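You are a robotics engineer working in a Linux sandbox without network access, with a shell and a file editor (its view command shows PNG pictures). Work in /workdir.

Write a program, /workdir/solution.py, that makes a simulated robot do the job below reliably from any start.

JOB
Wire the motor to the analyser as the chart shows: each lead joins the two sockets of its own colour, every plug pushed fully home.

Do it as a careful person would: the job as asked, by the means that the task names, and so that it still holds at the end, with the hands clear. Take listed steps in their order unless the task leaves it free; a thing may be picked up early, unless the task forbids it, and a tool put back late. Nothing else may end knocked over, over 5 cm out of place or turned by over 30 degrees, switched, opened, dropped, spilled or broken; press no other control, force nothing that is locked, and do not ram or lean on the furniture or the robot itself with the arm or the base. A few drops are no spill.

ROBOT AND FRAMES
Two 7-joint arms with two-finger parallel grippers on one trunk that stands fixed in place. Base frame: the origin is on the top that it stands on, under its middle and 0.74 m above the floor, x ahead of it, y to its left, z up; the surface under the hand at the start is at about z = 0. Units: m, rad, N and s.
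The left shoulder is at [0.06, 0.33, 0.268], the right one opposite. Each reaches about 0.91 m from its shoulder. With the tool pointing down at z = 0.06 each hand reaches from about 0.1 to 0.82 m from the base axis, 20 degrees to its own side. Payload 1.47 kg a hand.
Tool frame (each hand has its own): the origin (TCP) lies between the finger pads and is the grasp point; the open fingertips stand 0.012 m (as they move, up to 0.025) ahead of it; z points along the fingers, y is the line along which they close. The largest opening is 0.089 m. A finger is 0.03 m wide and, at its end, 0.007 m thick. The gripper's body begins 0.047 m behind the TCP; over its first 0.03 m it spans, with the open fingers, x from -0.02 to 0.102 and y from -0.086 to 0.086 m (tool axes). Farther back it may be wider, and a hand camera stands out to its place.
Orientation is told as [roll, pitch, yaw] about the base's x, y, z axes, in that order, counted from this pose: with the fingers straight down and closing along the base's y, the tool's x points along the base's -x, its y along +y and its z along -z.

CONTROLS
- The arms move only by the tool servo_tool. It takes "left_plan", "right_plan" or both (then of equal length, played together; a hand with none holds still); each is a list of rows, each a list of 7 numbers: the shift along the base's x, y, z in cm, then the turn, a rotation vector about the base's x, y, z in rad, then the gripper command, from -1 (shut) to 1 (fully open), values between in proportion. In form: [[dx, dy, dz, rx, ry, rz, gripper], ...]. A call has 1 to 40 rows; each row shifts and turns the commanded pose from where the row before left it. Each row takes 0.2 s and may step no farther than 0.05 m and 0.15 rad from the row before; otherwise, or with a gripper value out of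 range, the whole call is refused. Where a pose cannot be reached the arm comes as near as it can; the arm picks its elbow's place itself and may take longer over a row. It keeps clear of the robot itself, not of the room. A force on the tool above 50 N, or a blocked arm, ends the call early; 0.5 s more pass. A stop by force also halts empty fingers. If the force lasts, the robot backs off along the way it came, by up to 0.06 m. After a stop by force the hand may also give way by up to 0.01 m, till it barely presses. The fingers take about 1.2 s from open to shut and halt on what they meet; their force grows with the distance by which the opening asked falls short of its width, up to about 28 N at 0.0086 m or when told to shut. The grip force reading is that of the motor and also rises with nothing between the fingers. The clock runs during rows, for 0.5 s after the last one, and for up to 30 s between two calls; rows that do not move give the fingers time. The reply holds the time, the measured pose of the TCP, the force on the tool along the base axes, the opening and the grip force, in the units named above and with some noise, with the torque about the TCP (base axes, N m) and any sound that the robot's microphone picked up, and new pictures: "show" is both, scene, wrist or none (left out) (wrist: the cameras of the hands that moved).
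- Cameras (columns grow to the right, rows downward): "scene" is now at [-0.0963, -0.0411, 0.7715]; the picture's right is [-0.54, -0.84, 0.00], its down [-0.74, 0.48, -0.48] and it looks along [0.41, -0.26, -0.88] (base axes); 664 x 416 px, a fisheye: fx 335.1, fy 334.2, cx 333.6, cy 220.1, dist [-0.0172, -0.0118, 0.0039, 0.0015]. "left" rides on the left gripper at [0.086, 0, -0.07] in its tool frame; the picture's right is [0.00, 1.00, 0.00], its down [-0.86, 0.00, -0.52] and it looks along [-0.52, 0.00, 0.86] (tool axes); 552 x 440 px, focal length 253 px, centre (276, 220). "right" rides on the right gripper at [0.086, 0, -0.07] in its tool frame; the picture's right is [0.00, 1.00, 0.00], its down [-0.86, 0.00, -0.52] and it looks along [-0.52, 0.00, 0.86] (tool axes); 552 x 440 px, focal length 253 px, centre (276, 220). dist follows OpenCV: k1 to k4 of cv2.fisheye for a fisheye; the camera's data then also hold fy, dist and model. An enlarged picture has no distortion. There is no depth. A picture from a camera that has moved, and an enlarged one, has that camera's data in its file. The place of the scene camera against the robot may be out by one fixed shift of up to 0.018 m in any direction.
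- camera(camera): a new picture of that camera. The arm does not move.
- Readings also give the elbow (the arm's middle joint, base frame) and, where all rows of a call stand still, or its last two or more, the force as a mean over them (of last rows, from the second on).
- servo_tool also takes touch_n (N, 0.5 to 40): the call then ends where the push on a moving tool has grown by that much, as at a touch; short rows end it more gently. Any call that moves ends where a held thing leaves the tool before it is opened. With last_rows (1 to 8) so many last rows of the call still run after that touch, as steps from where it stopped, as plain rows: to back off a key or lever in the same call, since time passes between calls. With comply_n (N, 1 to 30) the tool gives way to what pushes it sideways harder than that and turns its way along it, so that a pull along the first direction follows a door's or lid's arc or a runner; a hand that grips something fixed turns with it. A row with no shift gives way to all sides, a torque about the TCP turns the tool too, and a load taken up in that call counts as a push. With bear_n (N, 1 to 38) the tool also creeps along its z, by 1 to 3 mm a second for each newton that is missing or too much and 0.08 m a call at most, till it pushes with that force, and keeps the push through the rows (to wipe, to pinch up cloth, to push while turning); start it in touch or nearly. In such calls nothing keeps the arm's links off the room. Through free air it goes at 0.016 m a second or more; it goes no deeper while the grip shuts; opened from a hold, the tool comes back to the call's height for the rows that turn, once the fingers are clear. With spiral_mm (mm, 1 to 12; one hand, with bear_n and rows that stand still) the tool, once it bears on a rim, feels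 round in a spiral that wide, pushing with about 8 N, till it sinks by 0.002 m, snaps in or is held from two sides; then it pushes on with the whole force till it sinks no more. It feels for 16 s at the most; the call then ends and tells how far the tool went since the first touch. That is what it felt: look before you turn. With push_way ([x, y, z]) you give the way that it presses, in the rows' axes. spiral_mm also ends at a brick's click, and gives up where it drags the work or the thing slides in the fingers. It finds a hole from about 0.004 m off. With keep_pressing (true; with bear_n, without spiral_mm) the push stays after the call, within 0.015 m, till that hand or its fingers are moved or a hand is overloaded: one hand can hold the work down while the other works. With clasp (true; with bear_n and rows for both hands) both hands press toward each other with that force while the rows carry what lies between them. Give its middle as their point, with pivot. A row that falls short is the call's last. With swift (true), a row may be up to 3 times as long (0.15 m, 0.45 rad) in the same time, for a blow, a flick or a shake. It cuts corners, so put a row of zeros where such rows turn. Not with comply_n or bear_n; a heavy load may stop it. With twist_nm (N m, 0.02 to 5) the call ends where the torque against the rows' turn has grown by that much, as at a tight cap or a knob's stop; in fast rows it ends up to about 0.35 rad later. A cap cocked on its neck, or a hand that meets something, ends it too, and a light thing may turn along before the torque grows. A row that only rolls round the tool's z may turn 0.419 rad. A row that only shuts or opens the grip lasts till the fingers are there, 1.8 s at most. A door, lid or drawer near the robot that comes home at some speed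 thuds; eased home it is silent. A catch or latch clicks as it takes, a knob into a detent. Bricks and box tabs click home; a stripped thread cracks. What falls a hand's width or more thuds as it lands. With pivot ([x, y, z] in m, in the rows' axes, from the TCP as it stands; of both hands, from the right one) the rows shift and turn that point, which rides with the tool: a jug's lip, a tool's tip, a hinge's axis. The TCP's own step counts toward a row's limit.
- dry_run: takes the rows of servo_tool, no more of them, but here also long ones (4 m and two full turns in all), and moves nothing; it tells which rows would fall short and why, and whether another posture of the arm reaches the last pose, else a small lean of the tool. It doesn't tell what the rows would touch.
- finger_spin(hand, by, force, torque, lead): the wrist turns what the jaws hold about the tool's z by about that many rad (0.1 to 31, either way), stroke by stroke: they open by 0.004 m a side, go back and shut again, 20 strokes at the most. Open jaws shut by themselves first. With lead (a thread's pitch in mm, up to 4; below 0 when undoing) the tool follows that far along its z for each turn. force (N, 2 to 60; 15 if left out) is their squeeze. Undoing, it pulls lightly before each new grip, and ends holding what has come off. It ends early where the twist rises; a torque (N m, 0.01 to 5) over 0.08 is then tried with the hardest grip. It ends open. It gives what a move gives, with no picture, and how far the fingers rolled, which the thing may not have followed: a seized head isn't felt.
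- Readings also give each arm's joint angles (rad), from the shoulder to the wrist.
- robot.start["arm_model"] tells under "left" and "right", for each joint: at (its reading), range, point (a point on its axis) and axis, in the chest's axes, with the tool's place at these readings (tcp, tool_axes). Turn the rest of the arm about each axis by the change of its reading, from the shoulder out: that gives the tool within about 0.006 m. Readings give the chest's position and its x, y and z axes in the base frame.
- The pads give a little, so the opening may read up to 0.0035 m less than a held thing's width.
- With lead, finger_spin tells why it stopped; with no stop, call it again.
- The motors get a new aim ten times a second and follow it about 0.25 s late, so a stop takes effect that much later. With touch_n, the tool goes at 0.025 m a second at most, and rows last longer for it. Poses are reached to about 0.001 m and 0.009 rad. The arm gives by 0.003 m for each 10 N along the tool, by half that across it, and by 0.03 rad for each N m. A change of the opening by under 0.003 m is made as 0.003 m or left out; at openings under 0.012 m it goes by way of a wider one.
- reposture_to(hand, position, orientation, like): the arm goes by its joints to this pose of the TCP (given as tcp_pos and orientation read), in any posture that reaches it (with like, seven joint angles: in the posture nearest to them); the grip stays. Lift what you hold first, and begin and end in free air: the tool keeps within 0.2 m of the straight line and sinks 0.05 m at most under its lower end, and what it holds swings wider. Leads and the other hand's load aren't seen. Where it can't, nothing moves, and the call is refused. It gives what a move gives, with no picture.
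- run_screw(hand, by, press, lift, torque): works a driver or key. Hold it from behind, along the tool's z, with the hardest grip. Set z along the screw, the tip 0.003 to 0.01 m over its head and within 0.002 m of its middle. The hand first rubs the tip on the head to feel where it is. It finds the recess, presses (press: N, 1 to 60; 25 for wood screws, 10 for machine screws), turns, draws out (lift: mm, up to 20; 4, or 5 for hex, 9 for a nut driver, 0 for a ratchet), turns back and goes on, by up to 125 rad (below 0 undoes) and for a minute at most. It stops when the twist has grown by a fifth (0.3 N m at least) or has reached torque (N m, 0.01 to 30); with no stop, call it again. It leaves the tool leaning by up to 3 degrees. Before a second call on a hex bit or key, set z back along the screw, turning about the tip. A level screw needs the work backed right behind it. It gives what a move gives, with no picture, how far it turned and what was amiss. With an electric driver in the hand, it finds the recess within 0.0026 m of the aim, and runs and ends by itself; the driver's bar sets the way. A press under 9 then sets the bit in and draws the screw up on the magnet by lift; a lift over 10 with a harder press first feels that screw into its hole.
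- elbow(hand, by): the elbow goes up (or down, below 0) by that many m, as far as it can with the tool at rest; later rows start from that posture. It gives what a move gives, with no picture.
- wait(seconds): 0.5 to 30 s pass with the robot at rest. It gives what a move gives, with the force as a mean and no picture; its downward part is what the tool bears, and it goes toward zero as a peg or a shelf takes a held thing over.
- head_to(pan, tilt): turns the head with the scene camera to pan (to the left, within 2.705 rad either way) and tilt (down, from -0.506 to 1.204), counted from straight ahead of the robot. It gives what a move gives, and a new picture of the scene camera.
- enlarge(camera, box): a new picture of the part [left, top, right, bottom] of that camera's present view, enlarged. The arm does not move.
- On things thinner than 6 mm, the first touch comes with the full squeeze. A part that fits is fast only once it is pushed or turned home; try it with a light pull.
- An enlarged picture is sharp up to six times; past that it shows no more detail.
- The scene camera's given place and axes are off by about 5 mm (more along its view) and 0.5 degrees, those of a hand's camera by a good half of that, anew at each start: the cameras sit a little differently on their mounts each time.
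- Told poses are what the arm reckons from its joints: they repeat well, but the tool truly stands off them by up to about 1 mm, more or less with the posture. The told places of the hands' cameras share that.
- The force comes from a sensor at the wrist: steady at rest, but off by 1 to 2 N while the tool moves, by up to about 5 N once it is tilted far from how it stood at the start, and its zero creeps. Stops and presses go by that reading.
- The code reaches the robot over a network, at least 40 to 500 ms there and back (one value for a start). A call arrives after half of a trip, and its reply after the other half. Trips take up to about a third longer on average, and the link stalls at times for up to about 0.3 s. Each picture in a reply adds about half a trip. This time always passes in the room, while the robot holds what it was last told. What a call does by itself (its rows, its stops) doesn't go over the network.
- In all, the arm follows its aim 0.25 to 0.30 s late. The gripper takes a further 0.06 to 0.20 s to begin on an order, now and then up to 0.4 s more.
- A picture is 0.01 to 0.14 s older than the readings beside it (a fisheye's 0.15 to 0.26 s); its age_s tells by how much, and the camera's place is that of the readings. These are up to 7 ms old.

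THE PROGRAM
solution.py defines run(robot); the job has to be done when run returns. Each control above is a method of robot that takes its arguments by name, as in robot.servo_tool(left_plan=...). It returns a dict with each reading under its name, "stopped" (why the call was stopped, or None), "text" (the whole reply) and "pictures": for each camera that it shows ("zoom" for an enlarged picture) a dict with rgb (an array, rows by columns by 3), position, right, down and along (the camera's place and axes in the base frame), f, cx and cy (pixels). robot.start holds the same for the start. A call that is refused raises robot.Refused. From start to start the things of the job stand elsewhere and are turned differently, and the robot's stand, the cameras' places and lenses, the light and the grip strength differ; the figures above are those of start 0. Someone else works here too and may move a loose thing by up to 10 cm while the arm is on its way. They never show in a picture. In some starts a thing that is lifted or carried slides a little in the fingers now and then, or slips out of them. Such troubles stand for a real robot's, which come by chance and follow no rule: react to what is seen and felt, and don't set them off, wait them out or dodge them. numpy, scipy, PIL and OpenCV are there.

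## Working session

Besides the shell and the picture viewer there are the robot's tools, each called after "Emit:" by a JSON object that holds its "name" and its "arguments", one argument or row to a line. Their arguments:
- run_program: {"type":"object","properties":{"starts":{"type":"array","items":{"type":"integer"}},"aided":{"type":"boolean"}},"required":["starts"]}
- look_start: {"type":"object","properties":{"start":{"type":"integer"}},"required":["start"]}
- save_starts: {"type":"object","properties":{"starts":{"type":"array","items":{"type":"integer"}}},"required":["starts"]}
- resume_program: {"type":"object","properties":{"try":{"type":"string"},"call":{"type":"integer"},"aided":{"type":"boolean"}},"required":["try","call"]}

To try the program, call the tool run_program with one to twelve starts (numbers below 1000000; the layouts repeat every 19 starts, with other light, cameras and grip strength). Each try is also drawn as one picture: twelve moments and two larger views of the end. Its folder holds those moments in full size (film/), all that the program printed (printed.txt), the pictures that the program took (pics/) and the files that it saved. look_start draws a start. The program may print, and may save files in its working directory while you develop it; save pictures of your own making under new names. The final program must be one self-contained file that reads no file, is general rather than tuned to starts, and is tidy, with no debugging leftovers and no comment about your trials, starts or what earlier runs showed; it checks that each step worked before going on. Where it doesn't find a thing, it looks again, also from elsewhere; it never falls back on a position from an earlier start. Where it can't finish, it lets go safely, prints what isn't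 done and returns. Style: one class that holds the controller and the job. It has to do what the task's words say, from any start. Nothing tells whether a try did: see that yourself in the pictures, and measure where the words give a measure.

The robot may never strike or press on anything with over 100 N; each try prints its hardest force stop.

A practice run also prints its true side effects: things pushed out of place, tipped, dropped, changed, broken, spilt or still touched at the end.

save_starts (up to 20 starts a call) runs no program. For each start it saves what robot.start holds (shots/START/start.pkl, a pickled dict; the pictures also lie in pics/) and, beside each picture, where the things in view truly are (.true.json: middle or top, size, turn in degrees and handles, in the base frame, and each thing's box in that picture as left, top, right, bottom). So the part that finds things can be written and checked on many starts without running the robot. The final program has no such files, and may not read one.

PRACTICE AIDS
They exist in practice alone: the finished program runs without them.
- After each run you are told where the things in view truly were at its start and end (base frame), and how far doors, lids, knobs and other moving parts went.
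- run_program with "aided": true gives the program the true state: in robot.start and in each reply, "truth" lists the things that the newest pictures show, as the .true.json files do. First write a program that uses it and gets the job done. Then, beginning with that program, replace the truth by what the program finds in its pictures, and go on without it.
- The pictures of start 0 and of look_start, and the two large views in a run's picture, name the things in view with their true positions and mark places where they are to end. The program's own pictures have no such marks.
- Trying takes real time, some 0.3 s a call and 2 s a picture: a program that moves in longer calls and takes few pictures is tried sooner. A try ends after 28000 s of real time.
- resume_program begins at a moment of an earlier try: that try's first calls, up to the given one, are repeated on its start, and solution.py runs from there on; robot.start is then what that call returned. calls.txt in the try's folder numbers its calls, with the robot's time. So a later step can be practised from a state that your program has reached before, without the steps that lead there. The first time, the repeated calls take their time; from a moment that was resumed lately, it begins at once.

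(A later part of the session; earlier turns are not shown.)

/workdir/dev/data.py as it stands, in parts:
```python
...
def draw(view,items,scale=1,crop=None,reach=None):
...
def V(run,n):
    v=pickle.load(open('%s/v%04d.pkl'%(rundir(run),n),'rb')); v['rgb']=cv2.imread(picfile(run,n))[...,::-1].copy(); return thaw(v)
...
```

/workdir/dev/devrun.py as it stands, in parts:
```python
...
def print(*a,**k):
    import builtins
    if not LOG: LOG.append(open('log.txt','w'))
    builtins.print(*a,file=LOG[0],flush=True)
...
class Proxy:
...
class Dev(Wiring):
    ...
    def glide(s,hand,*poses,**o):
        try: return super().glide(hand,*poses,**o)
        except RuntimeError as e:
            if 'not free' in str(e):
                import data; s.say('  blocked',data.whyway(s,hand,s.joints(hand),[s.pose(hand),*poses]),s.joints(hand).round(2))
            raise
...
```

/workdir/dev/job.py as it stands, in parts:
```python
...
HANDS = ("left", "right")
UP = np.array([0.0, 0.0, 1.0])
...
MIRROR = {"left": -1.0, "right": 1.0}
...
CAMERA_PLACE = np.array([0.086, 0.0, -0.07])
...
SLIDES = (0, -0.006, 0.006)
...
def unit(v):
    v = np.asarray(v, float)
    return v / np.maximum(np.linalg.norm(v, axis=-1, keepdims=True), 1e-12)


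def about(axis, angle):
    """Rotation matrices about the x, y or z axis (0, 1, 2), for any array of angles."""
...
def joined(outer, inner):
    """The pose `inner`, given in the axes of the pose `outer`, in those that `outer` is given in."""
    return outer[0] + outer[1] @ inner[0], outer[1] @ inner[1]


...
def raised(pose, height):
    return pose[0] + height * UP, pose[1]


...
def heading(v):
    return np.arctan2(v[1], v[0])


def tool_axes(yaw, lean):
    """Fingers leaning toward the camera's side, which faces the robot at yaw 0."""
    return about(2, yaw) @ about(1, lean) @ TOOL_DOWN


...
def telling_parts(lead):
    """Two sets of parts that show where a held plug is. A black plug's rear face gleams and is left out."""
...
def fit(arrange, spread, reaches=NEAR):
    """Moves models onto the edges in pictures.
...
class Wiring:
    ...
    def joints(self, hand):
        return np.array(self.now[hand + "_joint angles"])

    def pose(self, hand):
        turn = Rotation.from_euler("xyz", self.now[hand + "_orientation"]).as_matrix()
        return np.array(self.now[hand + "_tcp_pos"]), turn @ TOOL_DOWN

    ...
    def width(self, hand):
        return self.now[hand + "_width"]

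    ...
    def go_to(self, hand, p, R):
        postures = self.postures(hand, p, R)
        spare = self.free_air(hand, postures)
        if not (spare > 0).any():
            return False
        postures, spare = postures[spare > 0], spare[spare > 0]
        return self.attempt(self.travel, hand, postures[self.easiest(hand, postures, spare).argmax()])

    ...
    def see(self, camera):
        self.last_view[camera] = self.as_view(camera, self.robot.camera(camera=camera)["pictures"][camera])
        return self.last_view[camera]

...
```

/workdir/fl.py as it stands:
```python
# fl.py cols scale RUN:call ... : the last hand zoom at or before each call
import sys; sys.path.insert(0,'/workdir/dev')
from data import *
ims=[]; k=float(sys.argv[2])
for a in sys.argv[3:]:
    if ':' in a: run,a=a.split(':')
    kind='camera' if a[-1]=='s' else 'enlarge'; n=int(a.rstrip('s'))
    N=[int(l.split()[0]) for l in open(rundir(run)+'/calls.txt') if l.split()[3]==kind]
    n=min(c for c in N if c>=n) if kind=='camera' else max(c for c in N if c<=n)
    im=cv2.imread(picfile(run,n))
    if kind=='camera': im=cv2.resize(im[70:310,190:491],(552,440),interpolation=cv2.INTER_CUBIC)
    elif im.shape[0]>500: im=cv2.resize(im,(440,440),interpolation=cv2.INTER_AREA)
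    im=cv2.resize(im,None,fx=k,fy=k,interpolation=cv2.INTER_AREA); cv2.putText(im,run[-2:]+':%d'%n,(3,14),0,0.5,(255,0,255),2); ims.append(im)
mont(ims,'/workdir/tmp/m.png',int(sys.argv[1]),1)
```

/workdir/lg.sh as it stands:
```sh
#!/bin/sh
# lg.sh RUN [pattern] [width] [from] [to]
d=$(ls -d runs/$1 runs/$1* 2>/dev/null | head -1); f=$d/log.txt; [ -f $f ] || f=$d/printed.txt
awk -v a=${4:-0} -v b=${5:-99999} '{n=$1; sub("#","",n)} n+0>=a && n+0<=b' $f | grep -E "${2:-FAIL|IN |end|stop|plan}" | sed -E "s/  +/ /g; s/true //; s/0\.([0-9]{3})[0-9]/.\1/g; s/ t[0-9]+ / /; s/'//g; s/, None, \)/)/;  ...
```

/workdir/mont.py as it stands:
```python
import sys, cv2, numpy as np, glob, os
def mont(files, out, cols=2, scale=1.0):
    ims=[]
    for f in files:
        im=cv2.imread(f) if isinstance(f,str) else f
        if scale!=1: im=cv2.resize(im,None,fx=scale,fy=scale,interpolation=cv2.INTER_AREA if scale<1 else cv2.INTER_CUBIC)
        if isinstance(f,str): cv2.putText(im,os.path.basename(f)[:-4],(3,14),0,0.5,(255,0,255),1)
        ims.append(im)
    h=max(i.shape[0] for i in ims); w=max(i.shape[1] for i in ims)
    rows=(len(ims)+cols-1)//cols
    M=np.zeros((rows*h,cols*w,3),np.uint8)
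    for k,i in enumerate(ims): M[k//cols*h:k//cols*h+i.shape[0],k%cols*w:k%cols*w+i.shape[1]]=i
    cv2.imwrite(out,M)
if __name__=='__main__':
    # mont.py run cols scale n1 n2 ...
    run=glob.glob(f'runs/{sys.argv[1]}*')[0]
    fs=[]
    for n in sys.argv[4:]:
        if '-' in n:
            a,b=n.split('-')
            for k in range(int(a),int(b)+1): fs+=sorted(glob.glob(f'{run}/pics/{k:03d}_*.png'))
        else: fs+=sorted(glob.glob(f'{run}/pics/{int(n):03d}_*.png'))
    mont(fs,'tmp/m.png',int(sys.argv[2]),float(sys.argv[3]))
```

Emit:
{"name": "run_program", "arguments": {
  "starts": [38,39,40,41],
  "aided": true
}}

```text
start 38: the program ran to its end; ended at 647 s after 312 calls; force stops 0; side effects: none; picture: runs/026_start38/film.png
truly, at the start (base frame, m): blue phase lead middle [0.315, -0.232, 0.004]; blue phase plug middle [0.255, -0.146, 0.006], turned 81.0 degrees; blue phase plug middle [0.248, -0.187, 0.006], turned 81.0 degrees; yellow phase lead middle [0.308, 0.246, 0.003]; yellow phase plug middle [0.211, 0.294, 0.006], turned 75.0 degrees; yellow phase plug middle [0.2, 0.253, 0.006], turned 75.0 degrees; orange phase lead middle [0.301, 0.138, 0.003]; orange phase plug middle [0.194, 0.155, 0.006], turned 92.0 degrees; orange phase plug middle [0.196, 0.113, 0.006], turned 92.0 degrees; sensor lead middle [0.254, -0.234, 0.003]; sensor plug middle [0.153, -0.196, 0.006], turned 102.0 degrees; sensor plug middle [0.161, -0.237, 0.006], turned 102.0 degrees; motor test rig middle [0.375, -0.053, 0.027], turned -91.0 degrees; wiring chart middle [0.613, -0.073, 0.133], turned -101.0 degrees
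truly, at the end (base frame, m): blue phase lead middle [0.27, -0.119, 0.03]; blue phase plug middle [0.17, -0.114, 0.007], turned 141.0 degrees; blue phase plug middle [0.212, -0.177, 0.007], turned 155.0 degrees; yellow phase lead middle [0.308, 0.246, 0.003]; yellow phase plug middle [0.211, 0.294, 0.006], turned 75.0 degrees; yellow phase plug middle [0.2, 0.253, 0.006], turned 75.0 degrees; orange phase lead middle [0.271, 0.059, 0.038]; orange phase plug middle [0.208, 0.126, 0.009], turned 19.0 degrees; orange phase plug middle [0.34, 0.012, 0.055], turned -92.0 degrees; sensor lead middle [0.3, -0.153, 0.059]; sensor plug middle [0.338, -0.085, 0.057], turned -93.0 degrees; sensor plug middle [0.196, -0.182, 0.014], turned 142.0 degrees; wiring chart middle [0.613, -0.073, 0.133], turned -101.0 degrees

start 39: the program ran to its end; ended at 840 s after 415 calls; force stops 0; side effects: none; picture: runs/026_start39/film.png
truly, at the start (base frame, m): blue phase lead middle [0.3, -0.241, 0.003]; blue phase plug middle [0.193, -0.224, 0.006], turned 92.0 degrees; blue phase plug middle [0.195, -0.266, 0.006], turned 92.0 degrees; yellow phase lead middle [0.217, 0.189, 0.008]; yellow phase plug middle [0.109, 0.165, 0.006], turned 123.0 degrees; yellow phase plug middle [0.132, 0.13, 0.006], turned 123.0 degrees; orange phase lead middle [0.308, 0.182, 0.003]; orange phase plug middle [0.206, 0.218, 0.006], turned 82.0 degrees; orange phase plug middle [0.2, 0.177, 0.006], turned 82.0 degrees; sensor lead middle [0.301, -0.387, 0.003]; sensor plug middle [0.204, -0.344, 0.006], turned 77.0 degrees; sensor plug middle [0.195, -0.385, 0.006], turned 77.0 degrees; wiring chart middle [0.56, -0.043, 0.133], turned -92.0 degrees; motor test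 rig middle [0.341, -0.043, 0.027], turned -89.0 degrees
truly, at the end (base frame, m): blue phase lead middle [0.3, -0.241, 0.003]; blue phase plug middle [0.193, -0.224, 0.006], turned 92.0 degrees; blue phase plug middle [0.195, -0.266, 0.006], turned 92.0 degrees; yellow phase lead middle [0.252, -0.039, 0.095]; yellow phase plug middle [0.306, -0.137, 0.055], turned -136.0 degrees; yellow phase plug middle [0.304, 0.05, 0.054], turned -89.0 degrees; orange phase lead middle [0.215, 0.036, 0.063]; orange phase plug middle [0.186, 0.156, 0.007], turned -128.0 degrees; orange phase plug middle [0.304, 0.021, 0.055], turned -108.0 degrees; sensor lead middle [0.31, -0.175, 0.055]; sensor plug middle [0.305, -0.076, 0.057], turned -88.0 degrees; sensor plug middle [0.22, -0.278, 0.01], turned 127.0 degrees

start 40: the program ran to its end; ended at 972 s after 573 calls; force stops 0; side effects: none; picture: runs/026_start40/film.png
truly, at the start (base frame, m): blue phase lead middle [0.403, -0.207, 0.003]; blue phase plug middle [0.295, -0.226, 0.006], turned 115.0 degrees; blue phase plug middle [0.312, -0.264, 0.006], turned 115.0 degrees; yellow phase lead middle [0.296, 0.229, 0.003]; yellow phase plug middle [0.191, 0.257, 0.006], turned 86.0 degrees; yellow phase plug middle [0.188, 0.215, 0.006], turned 86.0 degrees; orange phase lead middle [0.28, 0.147, 0.003]; orange phase plug middle [0.175, 0.139, 0.006], turned 99.0 degrees; orange phase plug middle [0.182, 0.098, 0.006], turned 99.0 degrees; sensor lead middle [0.45, -0.344, 0.003]; sensor plug middle [0.357, -0.356, 0.006], turned 125.0 degrees; sensor plug middle [0.381, -0.39, 0.006], turned 125.0 degrees; wiring chart middle [0.595, -0.127, 0.133], turned -90.0 degrees; motor test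 rig middle [0.346, -0.025, 0.027], turned -81.0 degrees
truly, at the end (base frame, m): blue phase lead middle [0.403, -0.205, 0.003]; blue phase plug middle [0.292, -0.219, 0.006], turned 111.0 degrees; blue phase plug middle [0.307, -0.236, 0.006], turned 98.0 degrees; yellow phase lead middle [0.329, -0.028, 0.099]; yellow phase plug middle [0.325, -0.124, 0.054], turned -128.0 degrees; orange phase lead middle [0.285, -0.069, 0.126]; orange phase plug middle [0.301, 0.032, 0.055], turned -81.0 degrees; orange phase plug middle [0.33, -0.153, 0.055], turned 55.0 degrees; sensor lead middle [0.303, -0.035, 0.11]; sensor plug middle [0.316, -0.064, 0.058], turned -82.0 degrees; sensor plug middle [0.305, 0.001, 0.057], turned 99.0 degrees; wiring chart middle [0.595, -0.127, 0.133], turned -90.0 degrees

start 41: the program ran to its end; ended at 795 s after 345 calls; force stops 0; side effects: none; picture: runs/026_start41/film.png
truly, at the start (base frame, m): blue phase lead middle [0.409, -0.269, 0.003]; blue phase plug middle [0.317, -0.213, 0.006], turned 69.0 degrees; blue phase plug middle [0.302, -0.252, 0.006], turned 69.0 degrees; yellow phase lead middle [0.446, 0.405, 0.003]; yellow phase plug middle [0.338, 0.412, 0.006], turned 98.0 degrees; yellow phase plug middle [0.343, 0.37, 0.006], turned 98.0 degrees; orange phase lead middle [0.383, 0.21, 0.02]; orange phase plug middle [0.346, 0.253, 0.006], turned 56.0 degrees; orange phase plug middle [0.323, 0.218, 0.006], turned 56.0 degrees; sensor lead middle [0.36, -0.365, 0.003]; sensor plug middle [0.275, -0.301, 0.006], turned 64.0 degrees; sensor plug middle [0.257, -0.339, 0.006], turned 64.0 degrees; wiring chart middle [0.531, 0.077, 0.133], turned -88.0 degrees; motor test rig middle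 [0.25, 0.013, 0.027], turned -91.0 degrees
truly, at the end (base frame, m): blue phase lead middle [0.353, -0.288, 0.006]; blue phase plug middle [0.316, -0.206, 0.008], turned 53.0 degrees; blue phase plug middle [0.271, -0.206, 0.006], turned 36.0 degrees; yellow phase lead middle [0.446, 0.405, 0.003]; yellow phase plug middle [0.338, 0.412, 0.006], turned 98.0 degrees; yellow phase plug middle [0.343, 0.37, 0.006], turned 98.0 degrees; orange phase lead middle [0.258, 0.062, 0.067]; orange phase plug middle [0.263, 0.143, 0.023], turned 103.0 degrees; orange phase plug middle [0.215, 0.078, 0.055], turned -102.0 degrees; sensor lead middle [0.285, -0.353, 0.008]; sensor plug middle [0.214, -0.301, 0.009], turned 71.0 degrees; sensor plug middle [0.233, -0.266, 0.01], turned 13.0 degrees; wiring chart middle [0.531, 0.077, 0.133], turned -88.0 degrees
```

```bash
cd /workdir; for s in 38 39; do echo == $s; ./lg.sh 026_start$s 'FAIL|IN |end|stop|plan|blocked' 170 | cut -c1-165; done
```

```text
== 38
#24 plan (blue, analyser) [.243 -.144 .006] h170 t0.0 r3 (right, 90, 10, [.190 -.130 .006] h-90 t-0.0 r-0) 4.4s
#46 plan (black, analyser) [.138 -.198 .006] h-169 t-0.0 r-2 (right, 35, 5, None) 0.4s
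#102 IN (black, analyser) | err [-1. -0.6 -0.5] yaw-2 tilt88
#111 plan (black, motor) [.170 -.194 .005] h-148 t13.6 r-1 (right, 35, 11, None) 0.1s
#136 FAIL the pin does not meet the rigs face [wire, enter]
#149 FAIL the black plug cannot be reached [wire, plan]
#157 FAIL the black plug cannot be reached [wire, plan]
#165 FAIL the black plug cannot be reached [wire, plan]
#173 FAIL the black plug cannot be reached [wire, plan]
#181 FAIL the black plug cannot be reached [wire, plan]
#189 plan (orange, motor) [.186 .113 .006] h-178 t-0.0 r-2 (left, 43, 3, None) 1.1s
#246 IN (orange, motor) | err [-1.1 0.4 -1. ] yaw-2 tilt89
#255 plan (orange, analyser) [.183 .132 .006] h177 t-0.0 r-1 (right, 43, 11, None) 1.3s
#301 FAIL the orange plug is not seen in the fingers [wire, enter, look_in_hand]
#312 end 2 {black: 6, blue: 0, orange: 1, yellow: 0}
== 39
#24 plan (black, analyser) [.191 -.340 .006] h168 t-0.0 r-0 (right, 35, 12, None) 0.1s
#91 IN (black, analyser) | err [ 0.4 1.8 -0.5] yaw1 tilt89
#100 plan (black, motor) [.212 -.283 .006] h-143 t16.1 r-12 (right, 50, 11, [.130 -.250 .006] h-135 t-0.0 r-0) 1.0s
#102 FAIL no room for the fingers at the black plug [wire, fetch]
#111 FAIL the black plug cannot be reached [wire, plan]
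#119 FAIL the black plug cannot be reached [wire, plan]
#127 FAIL the black plug cannot be reached [wire, plan]
#135 FAIL the black plug cannot be reached [wire, plan]
#143 FAIL the black plug cannot be reached [wire, plan]
#151 plan (yellow, motor) [.123 .122 .006] h-147 t-0.0 r-2 (left, 35, 6, None) 0.0s
#203 IN (yellow, motor) | err [1. 1.8 0. ] yaw-1 tilt89
#212 plan (yellow, analyser) [.139 .134 .006] h-162 t0.0 r-3 (left, 35, 6, None) 0.1s
#270 IN (yellow, analyser) | err [ 0.1 0.8 -1. ] yaw-45 tilt89
#280 plan (orange, motor) [.188 .176 .006] h171 t-0.0 r1 (right, 43, 7, None) 1.1s
#337 IN (orange, motor) | err [ 0.3 2.8 -1. ] yaw-17 tilt89
#346 plan (orange, analyser) [.280 .133 .006] h67 t13.1 r-5 (left, -130, 12, [.280 .260 .006] h68 t-0.0 r-0) 6.9s
#368 plan (orange, analyser) [.268 .173 .006] h73 t3.7 r-2 (left, -90, 10, [.160 .200 .006] h112 t-0.0 r-0) 1.9s
#395 plan (orange, analyser) [.170 .184 .006] h101 t0.0 r2 (right, 35, 9, None) 0.4s
#405 FAIL the fingers have not shut on the orange plug [wire, fetch, shut_on]
#415 end 4 {black: 6, blue: 0, orange: 1, yellow: 0}
```

```bash
cd /workdir; for s in 40 41; do echo == $s; ./lg.sh 026_start$s 'FAIL|IN |end|stop|plan|blocked' 170 | cut -c1-165; done
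```

```text
== 40
#24 plan (black, analyser) [.346 -.363 .006] h-145 t-0.0 r-4 (right, 90, 10, [.280 -.340 .006] h-135 t-0.0 r-0) 0.3s
#48 plan (black, analyser) [.280 -.339 .007] h-135 t0.0 r-9 (right, 35, 12, None) 0.1s
#114 IN (black, analyser) | err [-0.4 -0.2 -1.5] yaw8 tilt88
#123 plan (black, motor) [.362 -.251 .006] h-84 t-0.0 r-3 (right, 90, 10, [.190 -.280 .006] h-113 t-0.0 r-0) 0.6s
#137 FAIL no room for the fingers at the black plug [wire, fetch, settle]
#149 plan (black, motor) [.358 -.230 .006] h-75 t0.0 r-3 (right, 90, 10, [.190 -.280 .006] h-113 t-0.0 r-0) 0.6s
#176 plan (black, motor) [.208 -.222 .006] h-117 t-0.0 r0 (right, 43, 8, None) 0.1s
#233 IN (black, motor) | err [ 0.8 -0.5 -0.5] yaw188 tilt86
#242 FAIL the blue plug cannot be reached [wire, plan]
#250 FAIL the blue plug cannot be reached [wire, plan]
#258 plan (orange, motor) [.165 .138 .006] h-171 t0.0 r-2 (left, 43, 0, None) 0.9s
#317 IN (orange, motor) | err [-0.1 -0.3 -1. ] yaw10 tilt89
#326 plan (orange, analyser) [.208 .089 .006] h-155 t24.2 r2 (right, 43, 4, None) 1.3s
#382 IN (orange, analyser) | err [-0.4 -0.1 -1. ] yaw144 tilt89
#391 plan (yellow, motor) [.179 .216 .006] h176 t-0.0 r1 (left, 35, 11, None) 0.0s
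#449 IN (yellow, motor) | err [0.3 0.3 0. ] yaw9 tilt89
#458 plan (yellow, analyser) [.163 .235 .006] h153 t-0.0 r-0 (left, 35, 11, None) 0.0s
#520 IN (yellow, analyser) | err [ 0. -0.5 0. ] yaw-38 tilt90
#529 FAIL the blue plug cannot be reached [wire, plan]
#537 FAIL the blue plug cannot be reached [wire, plan]
#545 FAIL the blue plug cannot be reached [wire, plan]
#553 plan (blue, analyser) [.283 -.222 .006] h-158 t0.0 r-5 (right, 90, 6, [.280 -.280 .006] h135 t-0.0 r-0) 8.3s
#566 FAIL the fingers do not get beside the blue plug [wire, fetch, settle]
#573 end 6 {black: 1, blue: 6, orange: 0, yellow: 0}
== 41
#24 plan (black, analyser) [.263 -.297 .006] h155 t-0.0 r3 (right, 35, 12, None) 0.1s
#58 FAIL the pin does not meet the rigs face [wire, enter]
#72 plan (black, analyser) [.226 -.253 .006] h112 t-0.0 r2 (right, 35, 12, None) 0.1s
#105 FAIL the pin does not meet the rigs face [wire, enter]
#119 plan (black, analyser) [.201 -.300 .005] h162 t17.5 r0 (right, 35, 10, None) 0.1s
#121 FAIL no room for the fingers at the black plug [wire, fetch]
#130 plan (blue, analyser) [.306 -.210 .006] h159 t-0.0 r-2 (right, 35, 12, None) 0.1s
#175 FAIL the blue plug is not seen in the fingers [wire, enter, look_in_hand]
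#189 plan (blue, analyser) [.264 -.200 .006] h125 t-0.0 r-4 (right, 35, 6, None) 0.1s
#195 FAIL no room for the fingers at the blue plug [wire, fetch, settle]
#205 plan (blue, analyser) [.264 -.200 .006] h125 t-0.0 r-4 (right, 43, 12, None) 0.1s
#211 FAIL no room for the fingers at the blue plug [wire, fetch, settle]
#221 plan (orange, motor) [.313 .224 .006] h146 t0.0 r-1 (left, 90, 1, [.220 .320 .006] h135 t-0.0 r-0) 13.4s
#249 plan (orange, motor) [.221 .320 .006] h130 t0.0 r7 (left, 35, 12, None) 0.1s
#306 IN (orange, motor) | err [-1. -0.8 -1. ] yaw-12 tilt89
#340 FAIL no loose orange plug is seen [wire, inspect]
#345 end 1 {black: 3, blue: 3, orange: 1, yellow: 0}
```

```bash
cd /workdir; ./lg.sh 026_start38 'look|peck|press|gripped|FAIL|carried' 150 60 136; ./lg.sh 026_start38 'look|peck|press|gripped|FAIL|carried' 150 255 302;  ./lg.sh 026_start41 'look|peck|press|gripped|FAIL|carried' 150 24 176; python3 fl.py 4 0.6 026_start38:135 026_start38:300 026_start41:57 026_start41:174
```

```text
#69 peck [-0.1 -0.9 -0.5]
#70 look [-21.6 1.3 26.0] b35.8 err [-0.4 -1.5 0.4] yaw0 tilt89 z0.9 way [12.9 1. ] blind [11.3 1.1] [0.38 0.5 0.79 0.85]
#80 peck [-0.7 0.2 -1.2]
#89 press 13 False z0 78.7 0.0:-1,-0,3 -1.0:-1,-1,4 -1.5:-1,-2,7 -1.4:-1,-1,8 -2.5:-1,-2,8 -3.0:-1,-2,11 -3.5:-1,-2,13 -4.2:-2,-1,15 -3.6,2,1
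#100 press 30 True z0 79.8 0.0:-0,-0,3 0.1:-1,-1,6 0.0:-3,-1,11 -0.3:-1,-0,13 -0.4:-2,-1,14 -4.3:-0,0,8 -4.3,2,0
#120 gripped w.017 [-22.2 0.0 28.9] b35.3 [ .189 -.183 .033]
#122 carried w.017 [-1.1 -2.6 2.4]
#124 look [-22.5 1.1 25.7] b35.5 err [ 0.3 -1. 0.9] yaw-4 tilt89 z18.4 way [40.3 -0.4] blind [0.9 1. ] [0.11 0.2 0.68 0.8 ]
#135 peck [ 1.2 -0.3 2.6]
#136 look [-22.6 1.6 25.8] b35.6 err [ 0. -1.7 1. ] yaw-3 tilt89 z4.5 way [20.3 0.5] blind [9.2 1.8] [0.32 0.48 0.68 0.73]
#136 FAIL the pin does not meet the rigs face [wire, enter]
#264 gripped w.012 [-21.2 0.0 28.4] b43.1 [.209 .130 .028]
#267 carried w.012 [-1.6 -2.3 4.2]
#269 look [-21.3 0.7 25.9] b42.9 err [-0.1 -0.3 1. ] yaw-29 tilt90 z18.0 way [45.7 14.5] blind [0.5 0.9] [0.14 0.29 0.64 0.45]
#280 peck [-0.6 -0.1 -1.6]
#281 look [-21.4 0.7 25.8] b43.1 err [ 0.7 -1. 0.5] yaw-29 tilt89 z0.5 way [13. 0.6] blind [11.5 0.5] [0.25 0.32 0.68 0.64]
#293 peck [ 0.2 -0.3 -7.8]
#300 press 13 False z0 76.6 0.0:-1,-1,4 -0.1:-1,-1,6 -0.2:-0,-1,8 -0.7:-1,-1,10 -1.3:-1,0,11 -1.7:-1,-0,14 -1.4,2,1
#301 FAIL the orange plug is not seen in the fingers [wire, enter, look_in_hand]
#35 gripped w.016 [-20.8 0.0 29.6] b35.2 [ .291 -.308 .026]
#38 carried w.017 [-0.2 0.4 -0.4]
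#40 look [-20.8 1.6 21.3] b35.0 err [-0.8 -1.9 9.2] yaw0 tilt89 z23.7 way [49.8 2.2] blind [0.3 2.2] [0.19 0.28 0.73 0.78]
#57 peck [2.7 0.2 6.3]
#58 look [-20.8 1.4 20.8] b34.8 err [-1.3 -2.4 9.8] yaw0 tilt88 z9.3 way [32.5 -0.4] blind [10.4 -0.9] [0.4 0.49 0.77 0.82]
#58 FAIL the pin does not meet the rigs face [wire, enter]
#81 gripped w.017 [-21.3 0.0 29.4] b34.9 [ .238 -.278 .027]
#84 carried HIGH w.017 [ 0. 0.7 -0.2]
#86 look [-21.3 2.2 20.2] b34.6 err [-1.8 -2.2 9.6] yaw0 tilt90 z25.1 way [53.2 2.3] blind [0.6 2.3] [0.2 0.23 0.74 0.77]
#104 peck [2. 0.9 6.5]
#105 look [-21.3 1.8 20.1] b34.5 err [-1.8 -2.6 9.9] yaw0 tilt89 z9.4 way [33.4 -0.9] blind [10.9 -1.6] [0.4 0.48 0.77 0.81]
#105 FAIL the pin does not meet the rigs face [wire, enter]
#121 FAIL no room for the fingers at the black plug [wire, fetch]
#139 gripped w.012 [-18.8 0.0 29.0] b35.2 [ .333 -.217 .027]
#141 carried w.012 [ 0. 0.9 -0.4]
#143 look [-18.9 1.4 28.7] b35.5 err [-0.7 -2.4 0.8] yaw0 tilt85 z15.8 way [29.3 1.5] blind [0.1 1.6] [0.05 0.19 0.75 0.52]
#152 peck [-0. 0.3 -1. ]
#153 look [-18.9 1.0 28.7] b35.6 err [-0.6 -1.5 0.4] yaw-1 tilt85 z1.4 way [11.8 -0.4] blind [12. -0.1] [0.23 0.43 0.77 0.37]
#168 peck [-1.5 -0.4 -7.8]
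#174 press 13 False z0 80.3 0.0,-0,3 0.0:-1,-1,7 -0.1:-1,-1,10 -0.5:-2,0,11 -1.1:-1,-2,14 -0.9,2,-0
#175 FAIL the blue plug is not seen in the fingers [wire, enter, look_in_hand]
```

View /workdir/tmp/m.png

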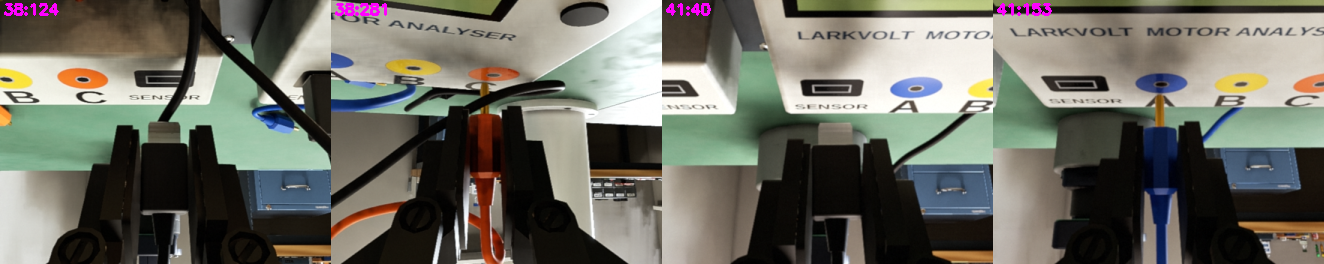

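```bash
cd /workdir; cat > tmp/t40.py <<'EOF'
import sys; sys.path.insert(0,'/workdir/dev')
from data import *
ims=[]
for run,n,lead,h,b in (('026_start41',40,'black',(-20.8,0,29.6),35.2),('026_start41',86,'black',(-21.3,0,29.4),34.9),('026_start38',301,'orange',(-21.4,0.7,25.8),43.1),('026_start41',175,'blue',(-18.9,1,28.7),35.6)):
    v=V(run,n); tool=v['tcp'],v['mount']; R=about(1,np.radians(b)); held0=(R@np.array(h)/1000,R); free=R
    for slide in SLIDES if lead=='black' else (0,):
        def held(x):
            turn, pivot = about(1, x[3]), held0[0] - 0.018 * free[:, 2]
            return pivot + free @ (x[:3] + (0, 0, slide)) + turn @ (held0[0] - pivot), turn @ held0[1]
        x,sh=fit(lambda x: [(v, parts, joined(tool, held(x))) for parts in telling_parts(lead)],[0.0005, 0.0015, 0.003, 0.03])
        print(run,n,slide,x*1000,np.round(sh,2))
        if n!=86:
            im=draw(v,[(p,joined(tool,held(x))) for p in telling_parts(lead)],1.5,330,0.001); ims.append(cv2.convertScaleAbs(im,alpha=1.0))
cv2.imwrite('tmp/m.png',np.hstack(ims))
EOF
python3 tmp/t40.py
```

```text
026_start41 40 0 [-0.1953  1.223  -0.4142  6.6443] [0.29 0.44]
026_start41 40 -0.006 [-0.0365  1.627  -2.3843 -2.3922] [0.4  0.47]
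026_start41 40 0.006 [ -0.1393   1.1348   1.6364 -12.3928] [0.19 0.28]
026_start41 86 0 [-0.1626  1.9151 -1.1003  7.734 ] [0.31 0.5 ]
026_start41 86 -0.006 [-0.0544  2.1618 -3.2512 -4.8879] [0.42 0.49]
026_start41 86 0.006 [-0.0919  1.699   1.8427 -6.5749] [0.2  0.24]
026_start38 301 0 [-0.1363  0.2328  0.2157 -0.4557] [0.17 0.02]
026_start41 175 0 [-0.0574  0.397  -0.2524 -1.2589] [0.13 0.17]
```

View /workdir/tmp/m.png

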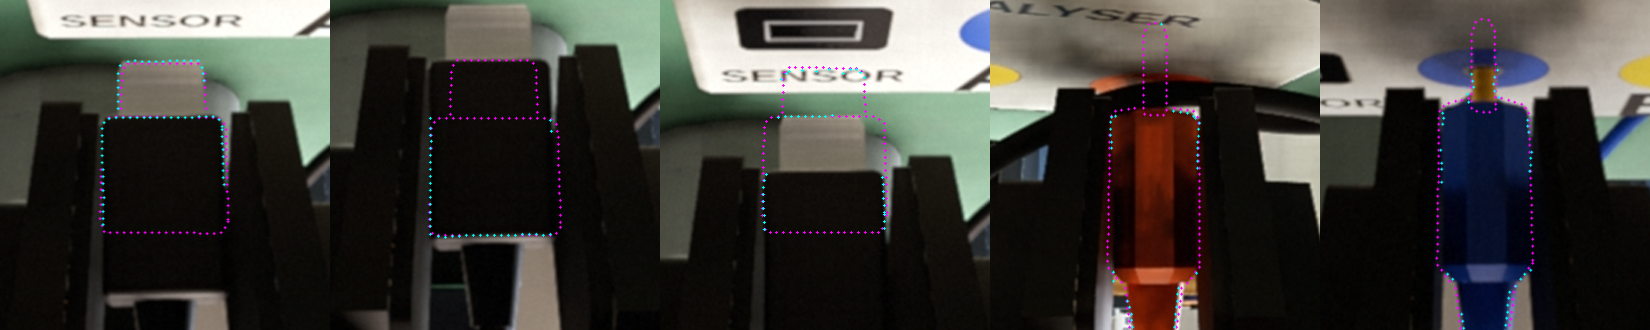

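```bash
cd /workdir; ./lg.sh 026_start38 'seen|spot|track' 150 137 150;  ./lg.sh 026_start39 'seen|spot|track' 150 92 111; ./lg.sh 026_start39 'seen|spot|track|touch' 150 390 405; ./lg.sh 026_start40 'seen|spot|track|touch' 150 123 137; ./lg.sh 026_start40 'seen|spot|track|touch' 150 234 242; ./lg.sh 026_start40 'seen|spot|track|touch' 150 553 566; ./lg.sh 026_start41 'seen|spot|track|touch' 150 119 121;./lg.sh 026_start41 'seen|spot|track|touch' 150 189 211; python3 fl.py 4 0.7 026_start38:149 026_start39:111 026_start39:403 026_start40:136 026_start40:242 026_start41:121 026_start41:195 026_start41:340s
```

```text
#149 spot [.186 -.192 .007] h-112 t31.9 r28 [0.54 0.52] | err [-1.3 -1.1 0.5] yaw236 tilt32
#149 seen black [.186 -.192 .007] h-112 t31.9 r28 | err [-1.3 -1.1 0.5] yaw236 tilt32
#100 spot [.212 -.283 .006] h-143 t16.1 r-12 [0.56 0.62] | err [ 0.1 1.3 -0.8] yaw221 tilt15
#100 seen black [.212 -.283 .006] h-143 t16.1 r-12 | err [ 0.1 1.3 -0.8] yaw221 tilt15
#102 spot [.211 -.282 .006] h-142 t16.2 r-13 [0.62 0.54] | err [-0.9 1.6 -0.6] yaw221 tilt15
#111 spot [.212 -.282 .006] h-143 t16.1 r-11 [0.6 0.62] | err [ 0.1 1.5 -0.8] yaw221 tilt15
#111 seen black [.212 -.282 .006] h-143 t16.1 r-11 | err [ 0.1 1.5 -0.8] yaw221 tilt15
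#395 spot [.170 .184 .006] h101 t0.0 r2 [0.82 0.76] | err [-1. -1. -0.4] yaw-74 tilt3
#395 seen orange [.170 .184 .006] h101 t0.0 r2 | err [-1. -1. -0.4] yaw-74 tilt3
#398 spot [.173 .186 .012] h103 t3.8 r1 [0.85 0.79] | err [2.9 0.5 6.3] yaw-74 tilt3
#402 track [.183 .169 .007] h103 t29.7 r0 [0.67] | err [3. 0.8 5.9] yaw-60 tilt4
#404 track [.182 .169 .007] h105 t29.5 r2 [0.53] | err [2.9 2.7 5.7] yaw-48 tilt4
#123 spot [.362 -.251 .006] h-84 t-0.0 r-3 [0.64 0.1 ] | err [-2.6 0.1 -4.6] yaw96 tilt2
#123 seen black [.362 -.251 .006] h-84 t-0.0 r-3 | err [-2.6 0.1 -4.6] yaw96 tilt2
#127 spot [.364 -.250 .006] h-84 t0.0 r-4 [0.85 0.62] | err [-0.4 0.8 -4.5] yaw96 tilt2
#131 track [.364 -.249 .006] h-84 t0.6 r-6 [0.73] | err [-1.1 1.8 -4. ] yaw96 tilt2
#133 track [.360 -.230 .006] h-73 t0.8 r2 [0.25] | err [-0.2 0.2 -0.6] yaw107 tilt4
#134 touch 7 [ .355 -.220 .029] [ 0.7 -0.1 2.3]
#135 track [.359 -.229 .006] h-77 t0.4 r6 [0.79] | err [-0.9 0.6 -1.3] yaw104 tilt4
#137 track [.358 -.228 .007] h-79 t0.2 r9 [0.69] | err [ 0.1 0.4 -1. ] yaw102 tilt4
#242 spot [.282 -.222 .006] h-158 t0.0 r-4 [0.76 0.62] | err [ 0.1 -0.1 0.7] yaw202 tilt0
#242 spot [.298 -.237 .006] h-175 t0.0 r-1 [0.86 0.59] | err [ 0.2 -0.4 0.5] yaw185 tilt0
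#242 seen blue [.282 -.222 .006] h-158 t0.0 r-4 | err [ 0.1 -0.1 0.7] yaw202 tilt0
#242 seen blue [.298 -.237 .006] h-175 t0.0 r-1 | err [ 0.2 -0.4 0.5] yaw185 tilt0
#553 spot [.283 -.222 .006] h-158 t0.0 r-5 [0.81 0.62] | err [ 0.3 -0.2 0.7] yaw202 tilt0
#553 seen blue [.283 -.222 .006] h-158 t0.0 r-5 | err [ 0.3 -0.2 0.7] yaw202 tilt0
#555 spot [.282 -.223 .006] h-158 t0.0 r-3 [0.92 0.8 ] | err [-0.1 -0.4 0.6] yaw202 tilt0
#559 track [.282 -.223 .006] h-158 t0.2 r-1 [0.88] | err [-0.7 -0.5 0.6] yaw202 tilt0
#560 touch 7 [ .294 -.217 .037] [-0.5 0.2 3.1]
#561 track [.281 -.222 .006] h-159 t0.3 r-0 [0.92] | err [-0.9 -0.3 0.6] yaw201 tilt0
#562 touch 7 [ .294 -.218 .037] [-0.8 0. 3.8]
#563 track [.282 -.223 .006] h-159 t0.3 r-0 [0.9] | err [-0.6 -0.5 0.6] yaw201 tilt0
#564 touch 7 [ .294 -.218 .037] [ 0.5 -0.2 1.5]
#565 track [.282 -.222 .006] h-159 t0.4 r-0 [0.92] | err [-0.5 -0.2 0.6] yaw201 tilt0
#566 touch 7 [ .294 -.218 .037] [ 0.5 -0.3 1.4]
#119 spot [.201 -.300 .005] h162 t17.5 r0 [0.39 0.77] | err [-0.8 -2.8 0.2] yaw161 tilt14
#119 spot [.230 -.256 .005] h103 t20.0 r5 [0.49 0.7 ] | err [ 0.1 -2.1 0.1] yaw103 tilt21
#119 seen black [.201 -.300 .005] h162 t17.5 r0 | err [-0.8 -2.8 0.2] yaw161 tilt14
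#119 seen black [.230 -.256 .005] h103 t20.0 r5 | err [ 0.1 -2.1 0.1] yaw103 tilt21
#121 spot [.202 -.298 .005] h162 t18.3 r1 [0.52 0.42] | err [-0.6 -0.9 0.4] yaw161 tilt14
#189 spot [.306 -.204 .006] h156 t13.3 r-1 [0.75 0.7 ] | err [-0.9 -2. 0.4] yaw143 tilt13
#189 spot [.264 -.200 .006] h125 t-0.0 r-4 [0.65 0.62] | err [-0.8 -2.2 0.7] yaw126 tilt0
#189 seen blue [.306 -.204 .006] h156 t13.3 r-1 | err [-0.9 -2. 0.4] yaw143 tilt13
#189 seen blue [.264 -.200 .006] h125 t-0.0 r-4 | err [-0.8 -2.2 0.7] yaw126 tilt0
#191 spot [.263 -.198 .006] h126 t0.0 r-4 [0.76 0.63] | err [-1.2 -0.7 0.7] yaw126 tilt0
#195 track [.264 -.197 .006] h126 t0.0 r-5 [0.77] | err [-0.9 0.2 0.7] yaw126 tilt0
#205 spot [.306 -.204 .006] h156 t13.6 r-1 [0.76 0.7 ] | err [-1.1 -2.1 0.4] yaw143 tilt13
#205 spot [.264 -.200 .006] h125 t-0.0 r-4 [0.67 0.62] | err [-1.1 -2.3 0.7] yaw126 tilt0
#205 seen blue [.306 -.204 .006] h156 t13.6 r-1 | err [-1.1 -2.1 0.4] yaw143 tilt13
#205 seen blue [.264 -.200 .006] h125 t-0.0 r-4 | err [-1.1 -2.3 0.7] yaw126 tilt0
#207 spot [.264 -.199 .006] h126 t0.0 r-4 [0.79 0.68] | err [-0.6 -1.1 0.7] yaw126 tilt0
#211 track [.264 -.198 .006] h126 t0.0 r-5 [0.77] | err [-0.4 -0.3 0.8] yaw126 tilt0
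```

View /workdir/tmp/m.png

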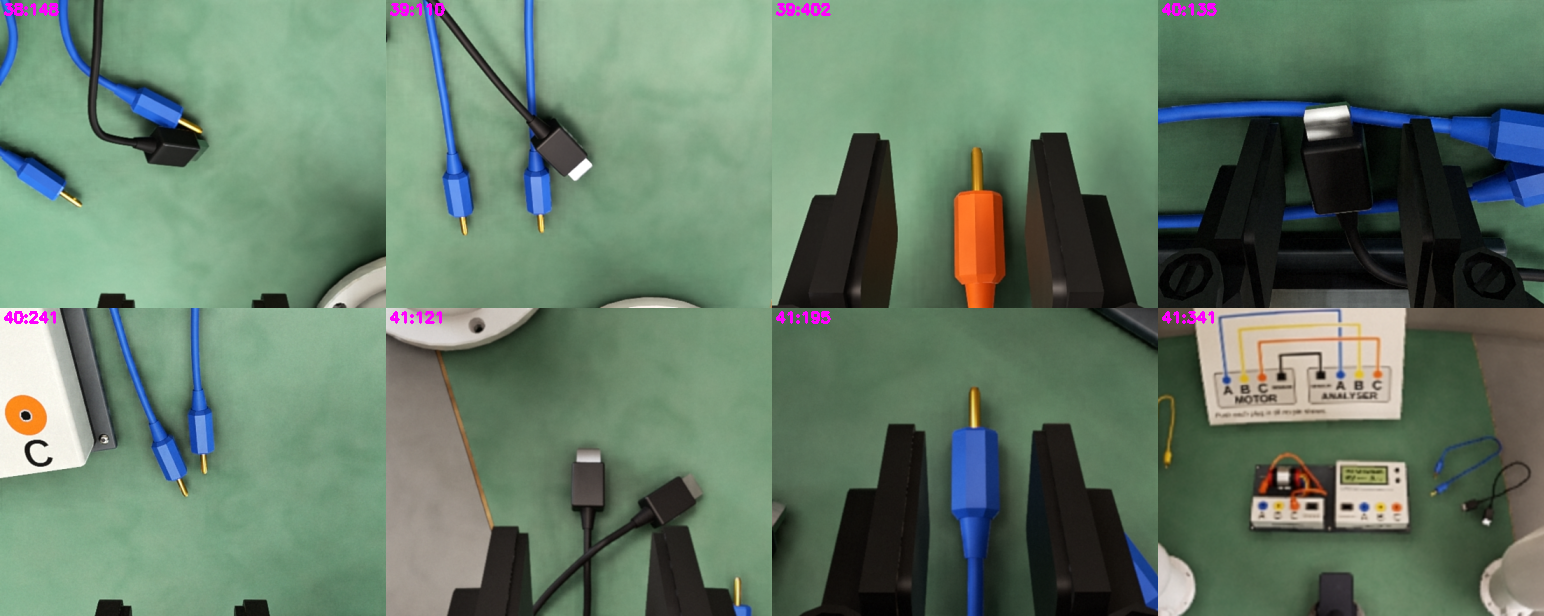

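```bash
cd /workdir; ./lg.sh 026_start41 'stock|carried|seen|withdrawn' 150 221 345; cat fl.py | head -30; grep -n "camera" runs/026_start41/calls.txt | awk '$1+0>0{print $1}' | cut -d: -f2 | tr '\n' ' '
```

```text
#221 seen orange [.313 .224 .006] h146 t0.0 r-1 | err [-1.6 0.5 0.6] yaw146 tilt0
#221 seen orange [.336 .258 .006] h146 t0.0 r-1 | err [-1.1 0.4 0.6] yaw146 tilt0
#235 carried w.012 [-0.1 -0.7 -0.4]
#238 withdrawn
#246 stock bla2 blu2 ora2 yel2 0.7s
#249 seen orange [.221 .320 .006] h130 t0.0 r7 | err [-2.3 0.7 -0.2] yaw130 tilt0
#249 seen orange [.312 .352 .006] h95 t0.0 r-6 | err [-1. 0.2 -0.2] yaw95 tilt0
#261 carried HIGH w.013 [ 0.6 -1.4 -0.1]
#307 withdrawn
#312 stock bla2 blu2 ora1 yel2 0.8s
#340 FAIL no loose orange plug is seen [wire, inspect]
#345 stock bla2 blu2 ora1 yel2 0.7s
# fl.py cols scale RUN:call ... : the last hand zoom at or before each call
import sys; sys.path.insert(0,'/workdir/dev')
from data import *
ims=[]; k=float(sys.argv[2])
for a in sys.argv[3:]:
    if ':' in a: run,a=a.split(':')
    kind='camera' if a[-1]=='s' else 'enlarge'; n=int(a.rstrip('s'))
    N=[int(l.split()[0]) for l in open(rundir(run)+'/calls.txt') if l.split()[3]==kind]
    n=min(c for c in N if c>=n) if kind=='camera' else max(c for c in N if c<=n)
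    im=cv2.imread(picfile(run,n))
    if kind=='camera': im=cv2.resize(im[70:310,190:491],(552,440),interpolation=cv2.INTER_CUBIC)
    elif im.shape[0]>500: im=cv2.resize(im,(440,440),interpolation=cv2.INTER_AREA)
    im=cv2.resize(im,None,fx=k,fy=k,interpolation=cv2.INTER_AREA); cv2.putText(im,run[-2:]+':%d'%n,(3,14),0,0.5,(255,0,255),2); ims.append(im)
mont(ims,'/workdir/tmp/m.png',int(sys.argv[1]),1)
4 15 21 38 59 69 84 106 116 122 127 141 176 186 196 202 212 218 235 246 261 312 341 345 
```

```bash
cd /workdir; python3 fl.py 4 0.7 026_start41:246s 261s 312s 026_start41:322 026_start38:106s 122s 145s 026_start40:176s
```

```text
(no output)
```

View /workdir/tmp/m.png

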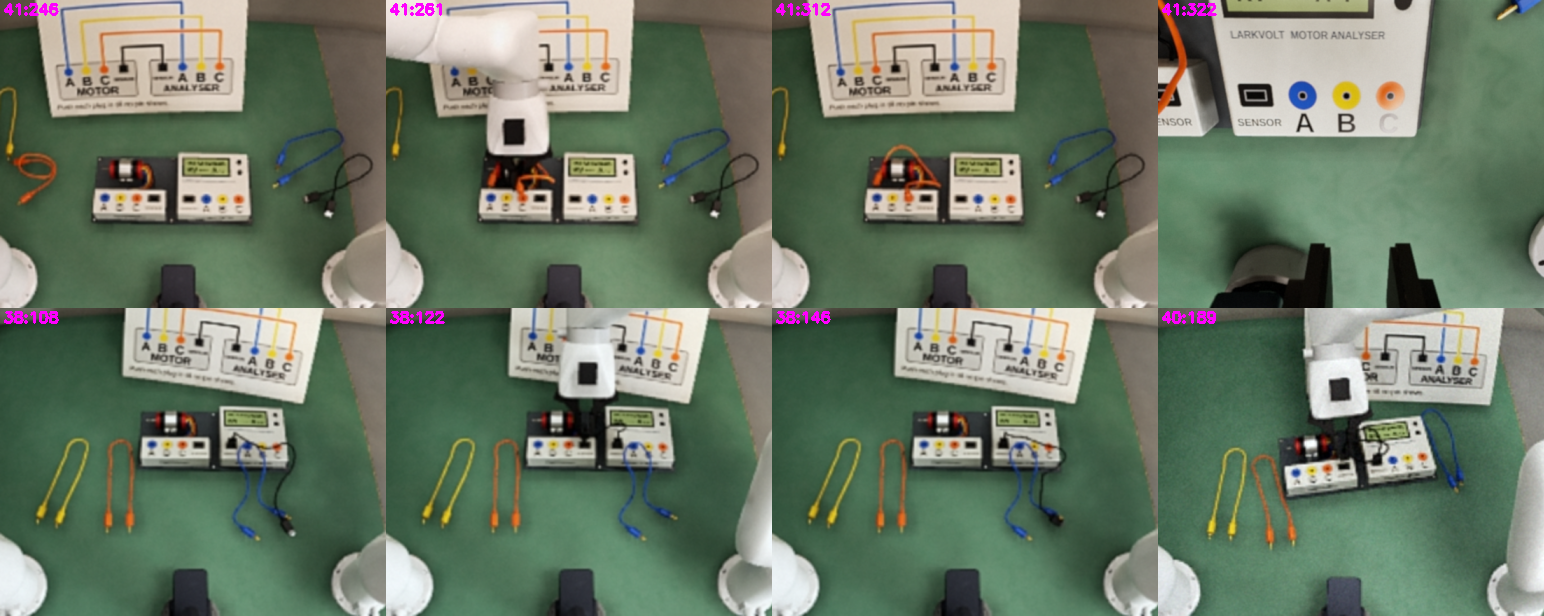

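```bash
cd /workdir; cat >> dev/devrun.py <<'EOF'
def load(robot,run,n):
    f=max(f for f in glob.glob('/workdir/runs/%s*/s*.pkl'%run) if int(f[-8:-4])<=n)
    st,now=pickle.load(open(f,'rb'))
    w=Dev.__new__(Dev); w.__dict__.update(st); w.robot=Proxy(robot,n); w.now=w.robot.wait(seconds=0.5); w.shown_by={}; w.bench=None; w.troubles=(RuntimeError,ValueError,cv2.error,robot.Refused)
    for h in HANDS:
        if w.width(h)<0.018: w.opening[h]=0.0
    return w
def side_cam(w,hand,target,dirs,dist=0.42):
    for d in dirs:
        a=unit(d); r=unit(np.cross(a,UP)); c,s=np.cos(0.5435),np.sin(0.5435)
        R=np.column_stack([r,np.cross(a,r),a])@np.array([[0,1,0],[-c,0,-s],[-s,0,c]])
        if w.go_to(hand,target-dist*a-R@CAMERA_PLACE,R): return True
EOF
cat > solution.py <<'EOF'
import sys; sys.path.insert(0,'/workdir/dev')
from devrun import *
def run(robot):
    w=load(robot,'026_start41',139); h='right'; ims=[]
    print(side_cam(w,'left',np.array([0.33,-0.25,0.22]),[(0,-1,-0.5),(0.3,-1,-0.5),(-0.3,-1,-0.5),(0,-1,-0.8)]))
    p,R=w.pose(h); yaw=heading(-R[:,0]); print(yaw,w.joints(h))
    def snap(t):
        im=w.see('left')['rgb'][...,::-1].copy(); cv2.putText(im,t,(3,14),0,0.5,(255,0,255),2); ims.append(im[:,100:452]); w.see('scene')
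        print(t,[(x['name'][:9],x['centre'],x['yaw'],x['tilt']) for x in w.robot.truth if 'blue' in x['name'] and 'plug' in x['name']])
    w.glide(h,raised((p,R),0.07))
    for z in (0.2,0.3,0.36,0.42):
        w.glide(h,(np.array([0.36,-0.27,z]),tool_axes(yaw,0))); snap('z%.2f'%z)
    s=-np.sign(w.joints(h)[6])*MIRROR[h]*-1
    for k in (1,2):
        w.glide(h,(np.array([0.36,-0.27,0.42]),tool_axes(yaw+s*k*1.4,0))); snap('spin %d'%k); print(w.joints(h))
    w.robot.wait(seconds=3); snap('wait')
    w.glide(h,(np.array([0.36,-0.27,0.42]),tool_axes(yaw+s*2.8,-0.6))); snap('lean')
    cv2.imwrite('/workdir/tmp/m.png',np.vstack([np.hstack(ims[:4]),np.hstack(ims[4:])]))
EOF
```

```text
(no output)
```

Emit:
{"name": "resume_program", "arguments": {
  "try": "026_start41",
  "call": 139,
  "aided": true
}}

```text
start 41: the program ran to its end; ended at 384 s after 27 calls; force stops 0; side effects: a lead is still touched; picture: runs/027_start41/film.png
truly, at the start (base frame, m): blue phase lead middle [0.409, -0.269, 0.003]; blue phase plug middle [0.317, -0.213, 0.006], turned 69.0 degrees; blue phase plug middle [0.302, -0.252, 0.006], turned 69.0 degrees; yellow phase lead middle [0.446, 0.405, 0.003]; yellow phase plug middle [0.338, 0.412, 0.006], turned 98.0 degrees; yellow phase plug middle [0.343, 0.37, 0.006], turned 98.0 degrees; orange phase lead middle [0.383, 0.21, 0.02]; orange phase plug middle [0.346, 0.253, 0.006], turned 56.0 degrees; orange phase plug middle [0.323, 0.218, 0.006], turned 56.0 degrees; sensor lead middle [0.36, -0.365, 0.003]; sensor plug middle [0.275, -0.301, 0.006], turned 64.0 degrees; sensor plug middle [0.257, -0.339, 0.006], turned 64.0 degrees; wiring chart middle [0.531, 0.077, 0.133], turned -88.0 degrees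; motor test rig middle [0.25, 0.013, 0.027], turned -91.0 degrees
truly, at the end (base frame, m): blue phase lead middle [0.289, -0.271, 0.313]; blue phase plug middle [0.341, -0.269, 0.4], turned -90.0 degrees; blue phase plug middle [0.293, -0.256, 0.131], turned 46.0 degrees; yellow phase lead middle [0.446, 0.405, 0.003]; yellow phase plug middle [0.338, 0.412, 0.006], turned 98.0 degrees; yellow phase plug middle [0.343, 0.37, 0.006], turned 98.0 degrees; orange phase lead middle [0.383, 0.21, 0.02]; orange phase plug middle [0.346, 0.253, 0.006], turned 56.0 degrees; sensor lead middle [0.285, -0.353, 0.008]; sensor plug middle [0.214, -0.301, 0.009], turned 71.0 degrees; sensor plug middle [0.233, -0.266, 0.01], turned 13.0 degrees; wiring chart middle [0.531, 0.077, 0.133], turned -88.0 degrees; motor test rig middle [0.25, 0.013, 0.027], turned -91.0 degrees
```

```bash
cd /workdir; cat runs/027*/log.txt | cut -c1-200
```

```text
True
-0.34900000000000003 [-0.206  0.471  0.326  2.215  0.244  1.281 -2.812]
z0.20 [('blue phas', [0.366, -0.271, 0.173], 69.0, 40), ('blue phas', [0.316, -0.27, 0.009], 134.0, 70)]
z0.30 [('blue phas', [0.365, -0.271, 0.272], 69.0, 40), ('blue phas', [0.377, -0.3, 0.021], -171.0, 32)]
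z0.36 [('blue phas', [0.365, -0.272, 0.333], 69.0, 40), ('blue phas', [0.44, -0.319, 0.048], -145.0, 2)]
z0.42 [('blue phas', [0.365, -0.272, 0.392], 69.0, 41), ('blue phas', [0.415, -0.309, 0.104], -148.0, 5)]
spin 1 [('blue phas', [0.36, -0.275, 0.393], -10.0, 41), ('blue phas', [0.366, -0.33, 0.102], 135.0, 7)]
[-0.602 -0.634  0.483  1.958  0.286  1.751 -1.543]
spin 2 [('blue phas', [0.356, -0.27, 0.393], -90.0, 41), ('blue phas', [0.305, -0.281, 0.101], 56.0, 7)]
[-1.023 -0.806  0.653  1.934  0.475  1.868 -0.382]
wait [('blue phas', [0.356, -0.27, 0.393], -90.0, 41), ('blue phas', [0.296, -0.259, 0.102], 55.0, 4)]
lean [('blue phas', [0.341, -0.269, 0.4], -90.0, 6), ('blue phas', [0.293, -0.256, 0.131], 46.0, 4)]
```

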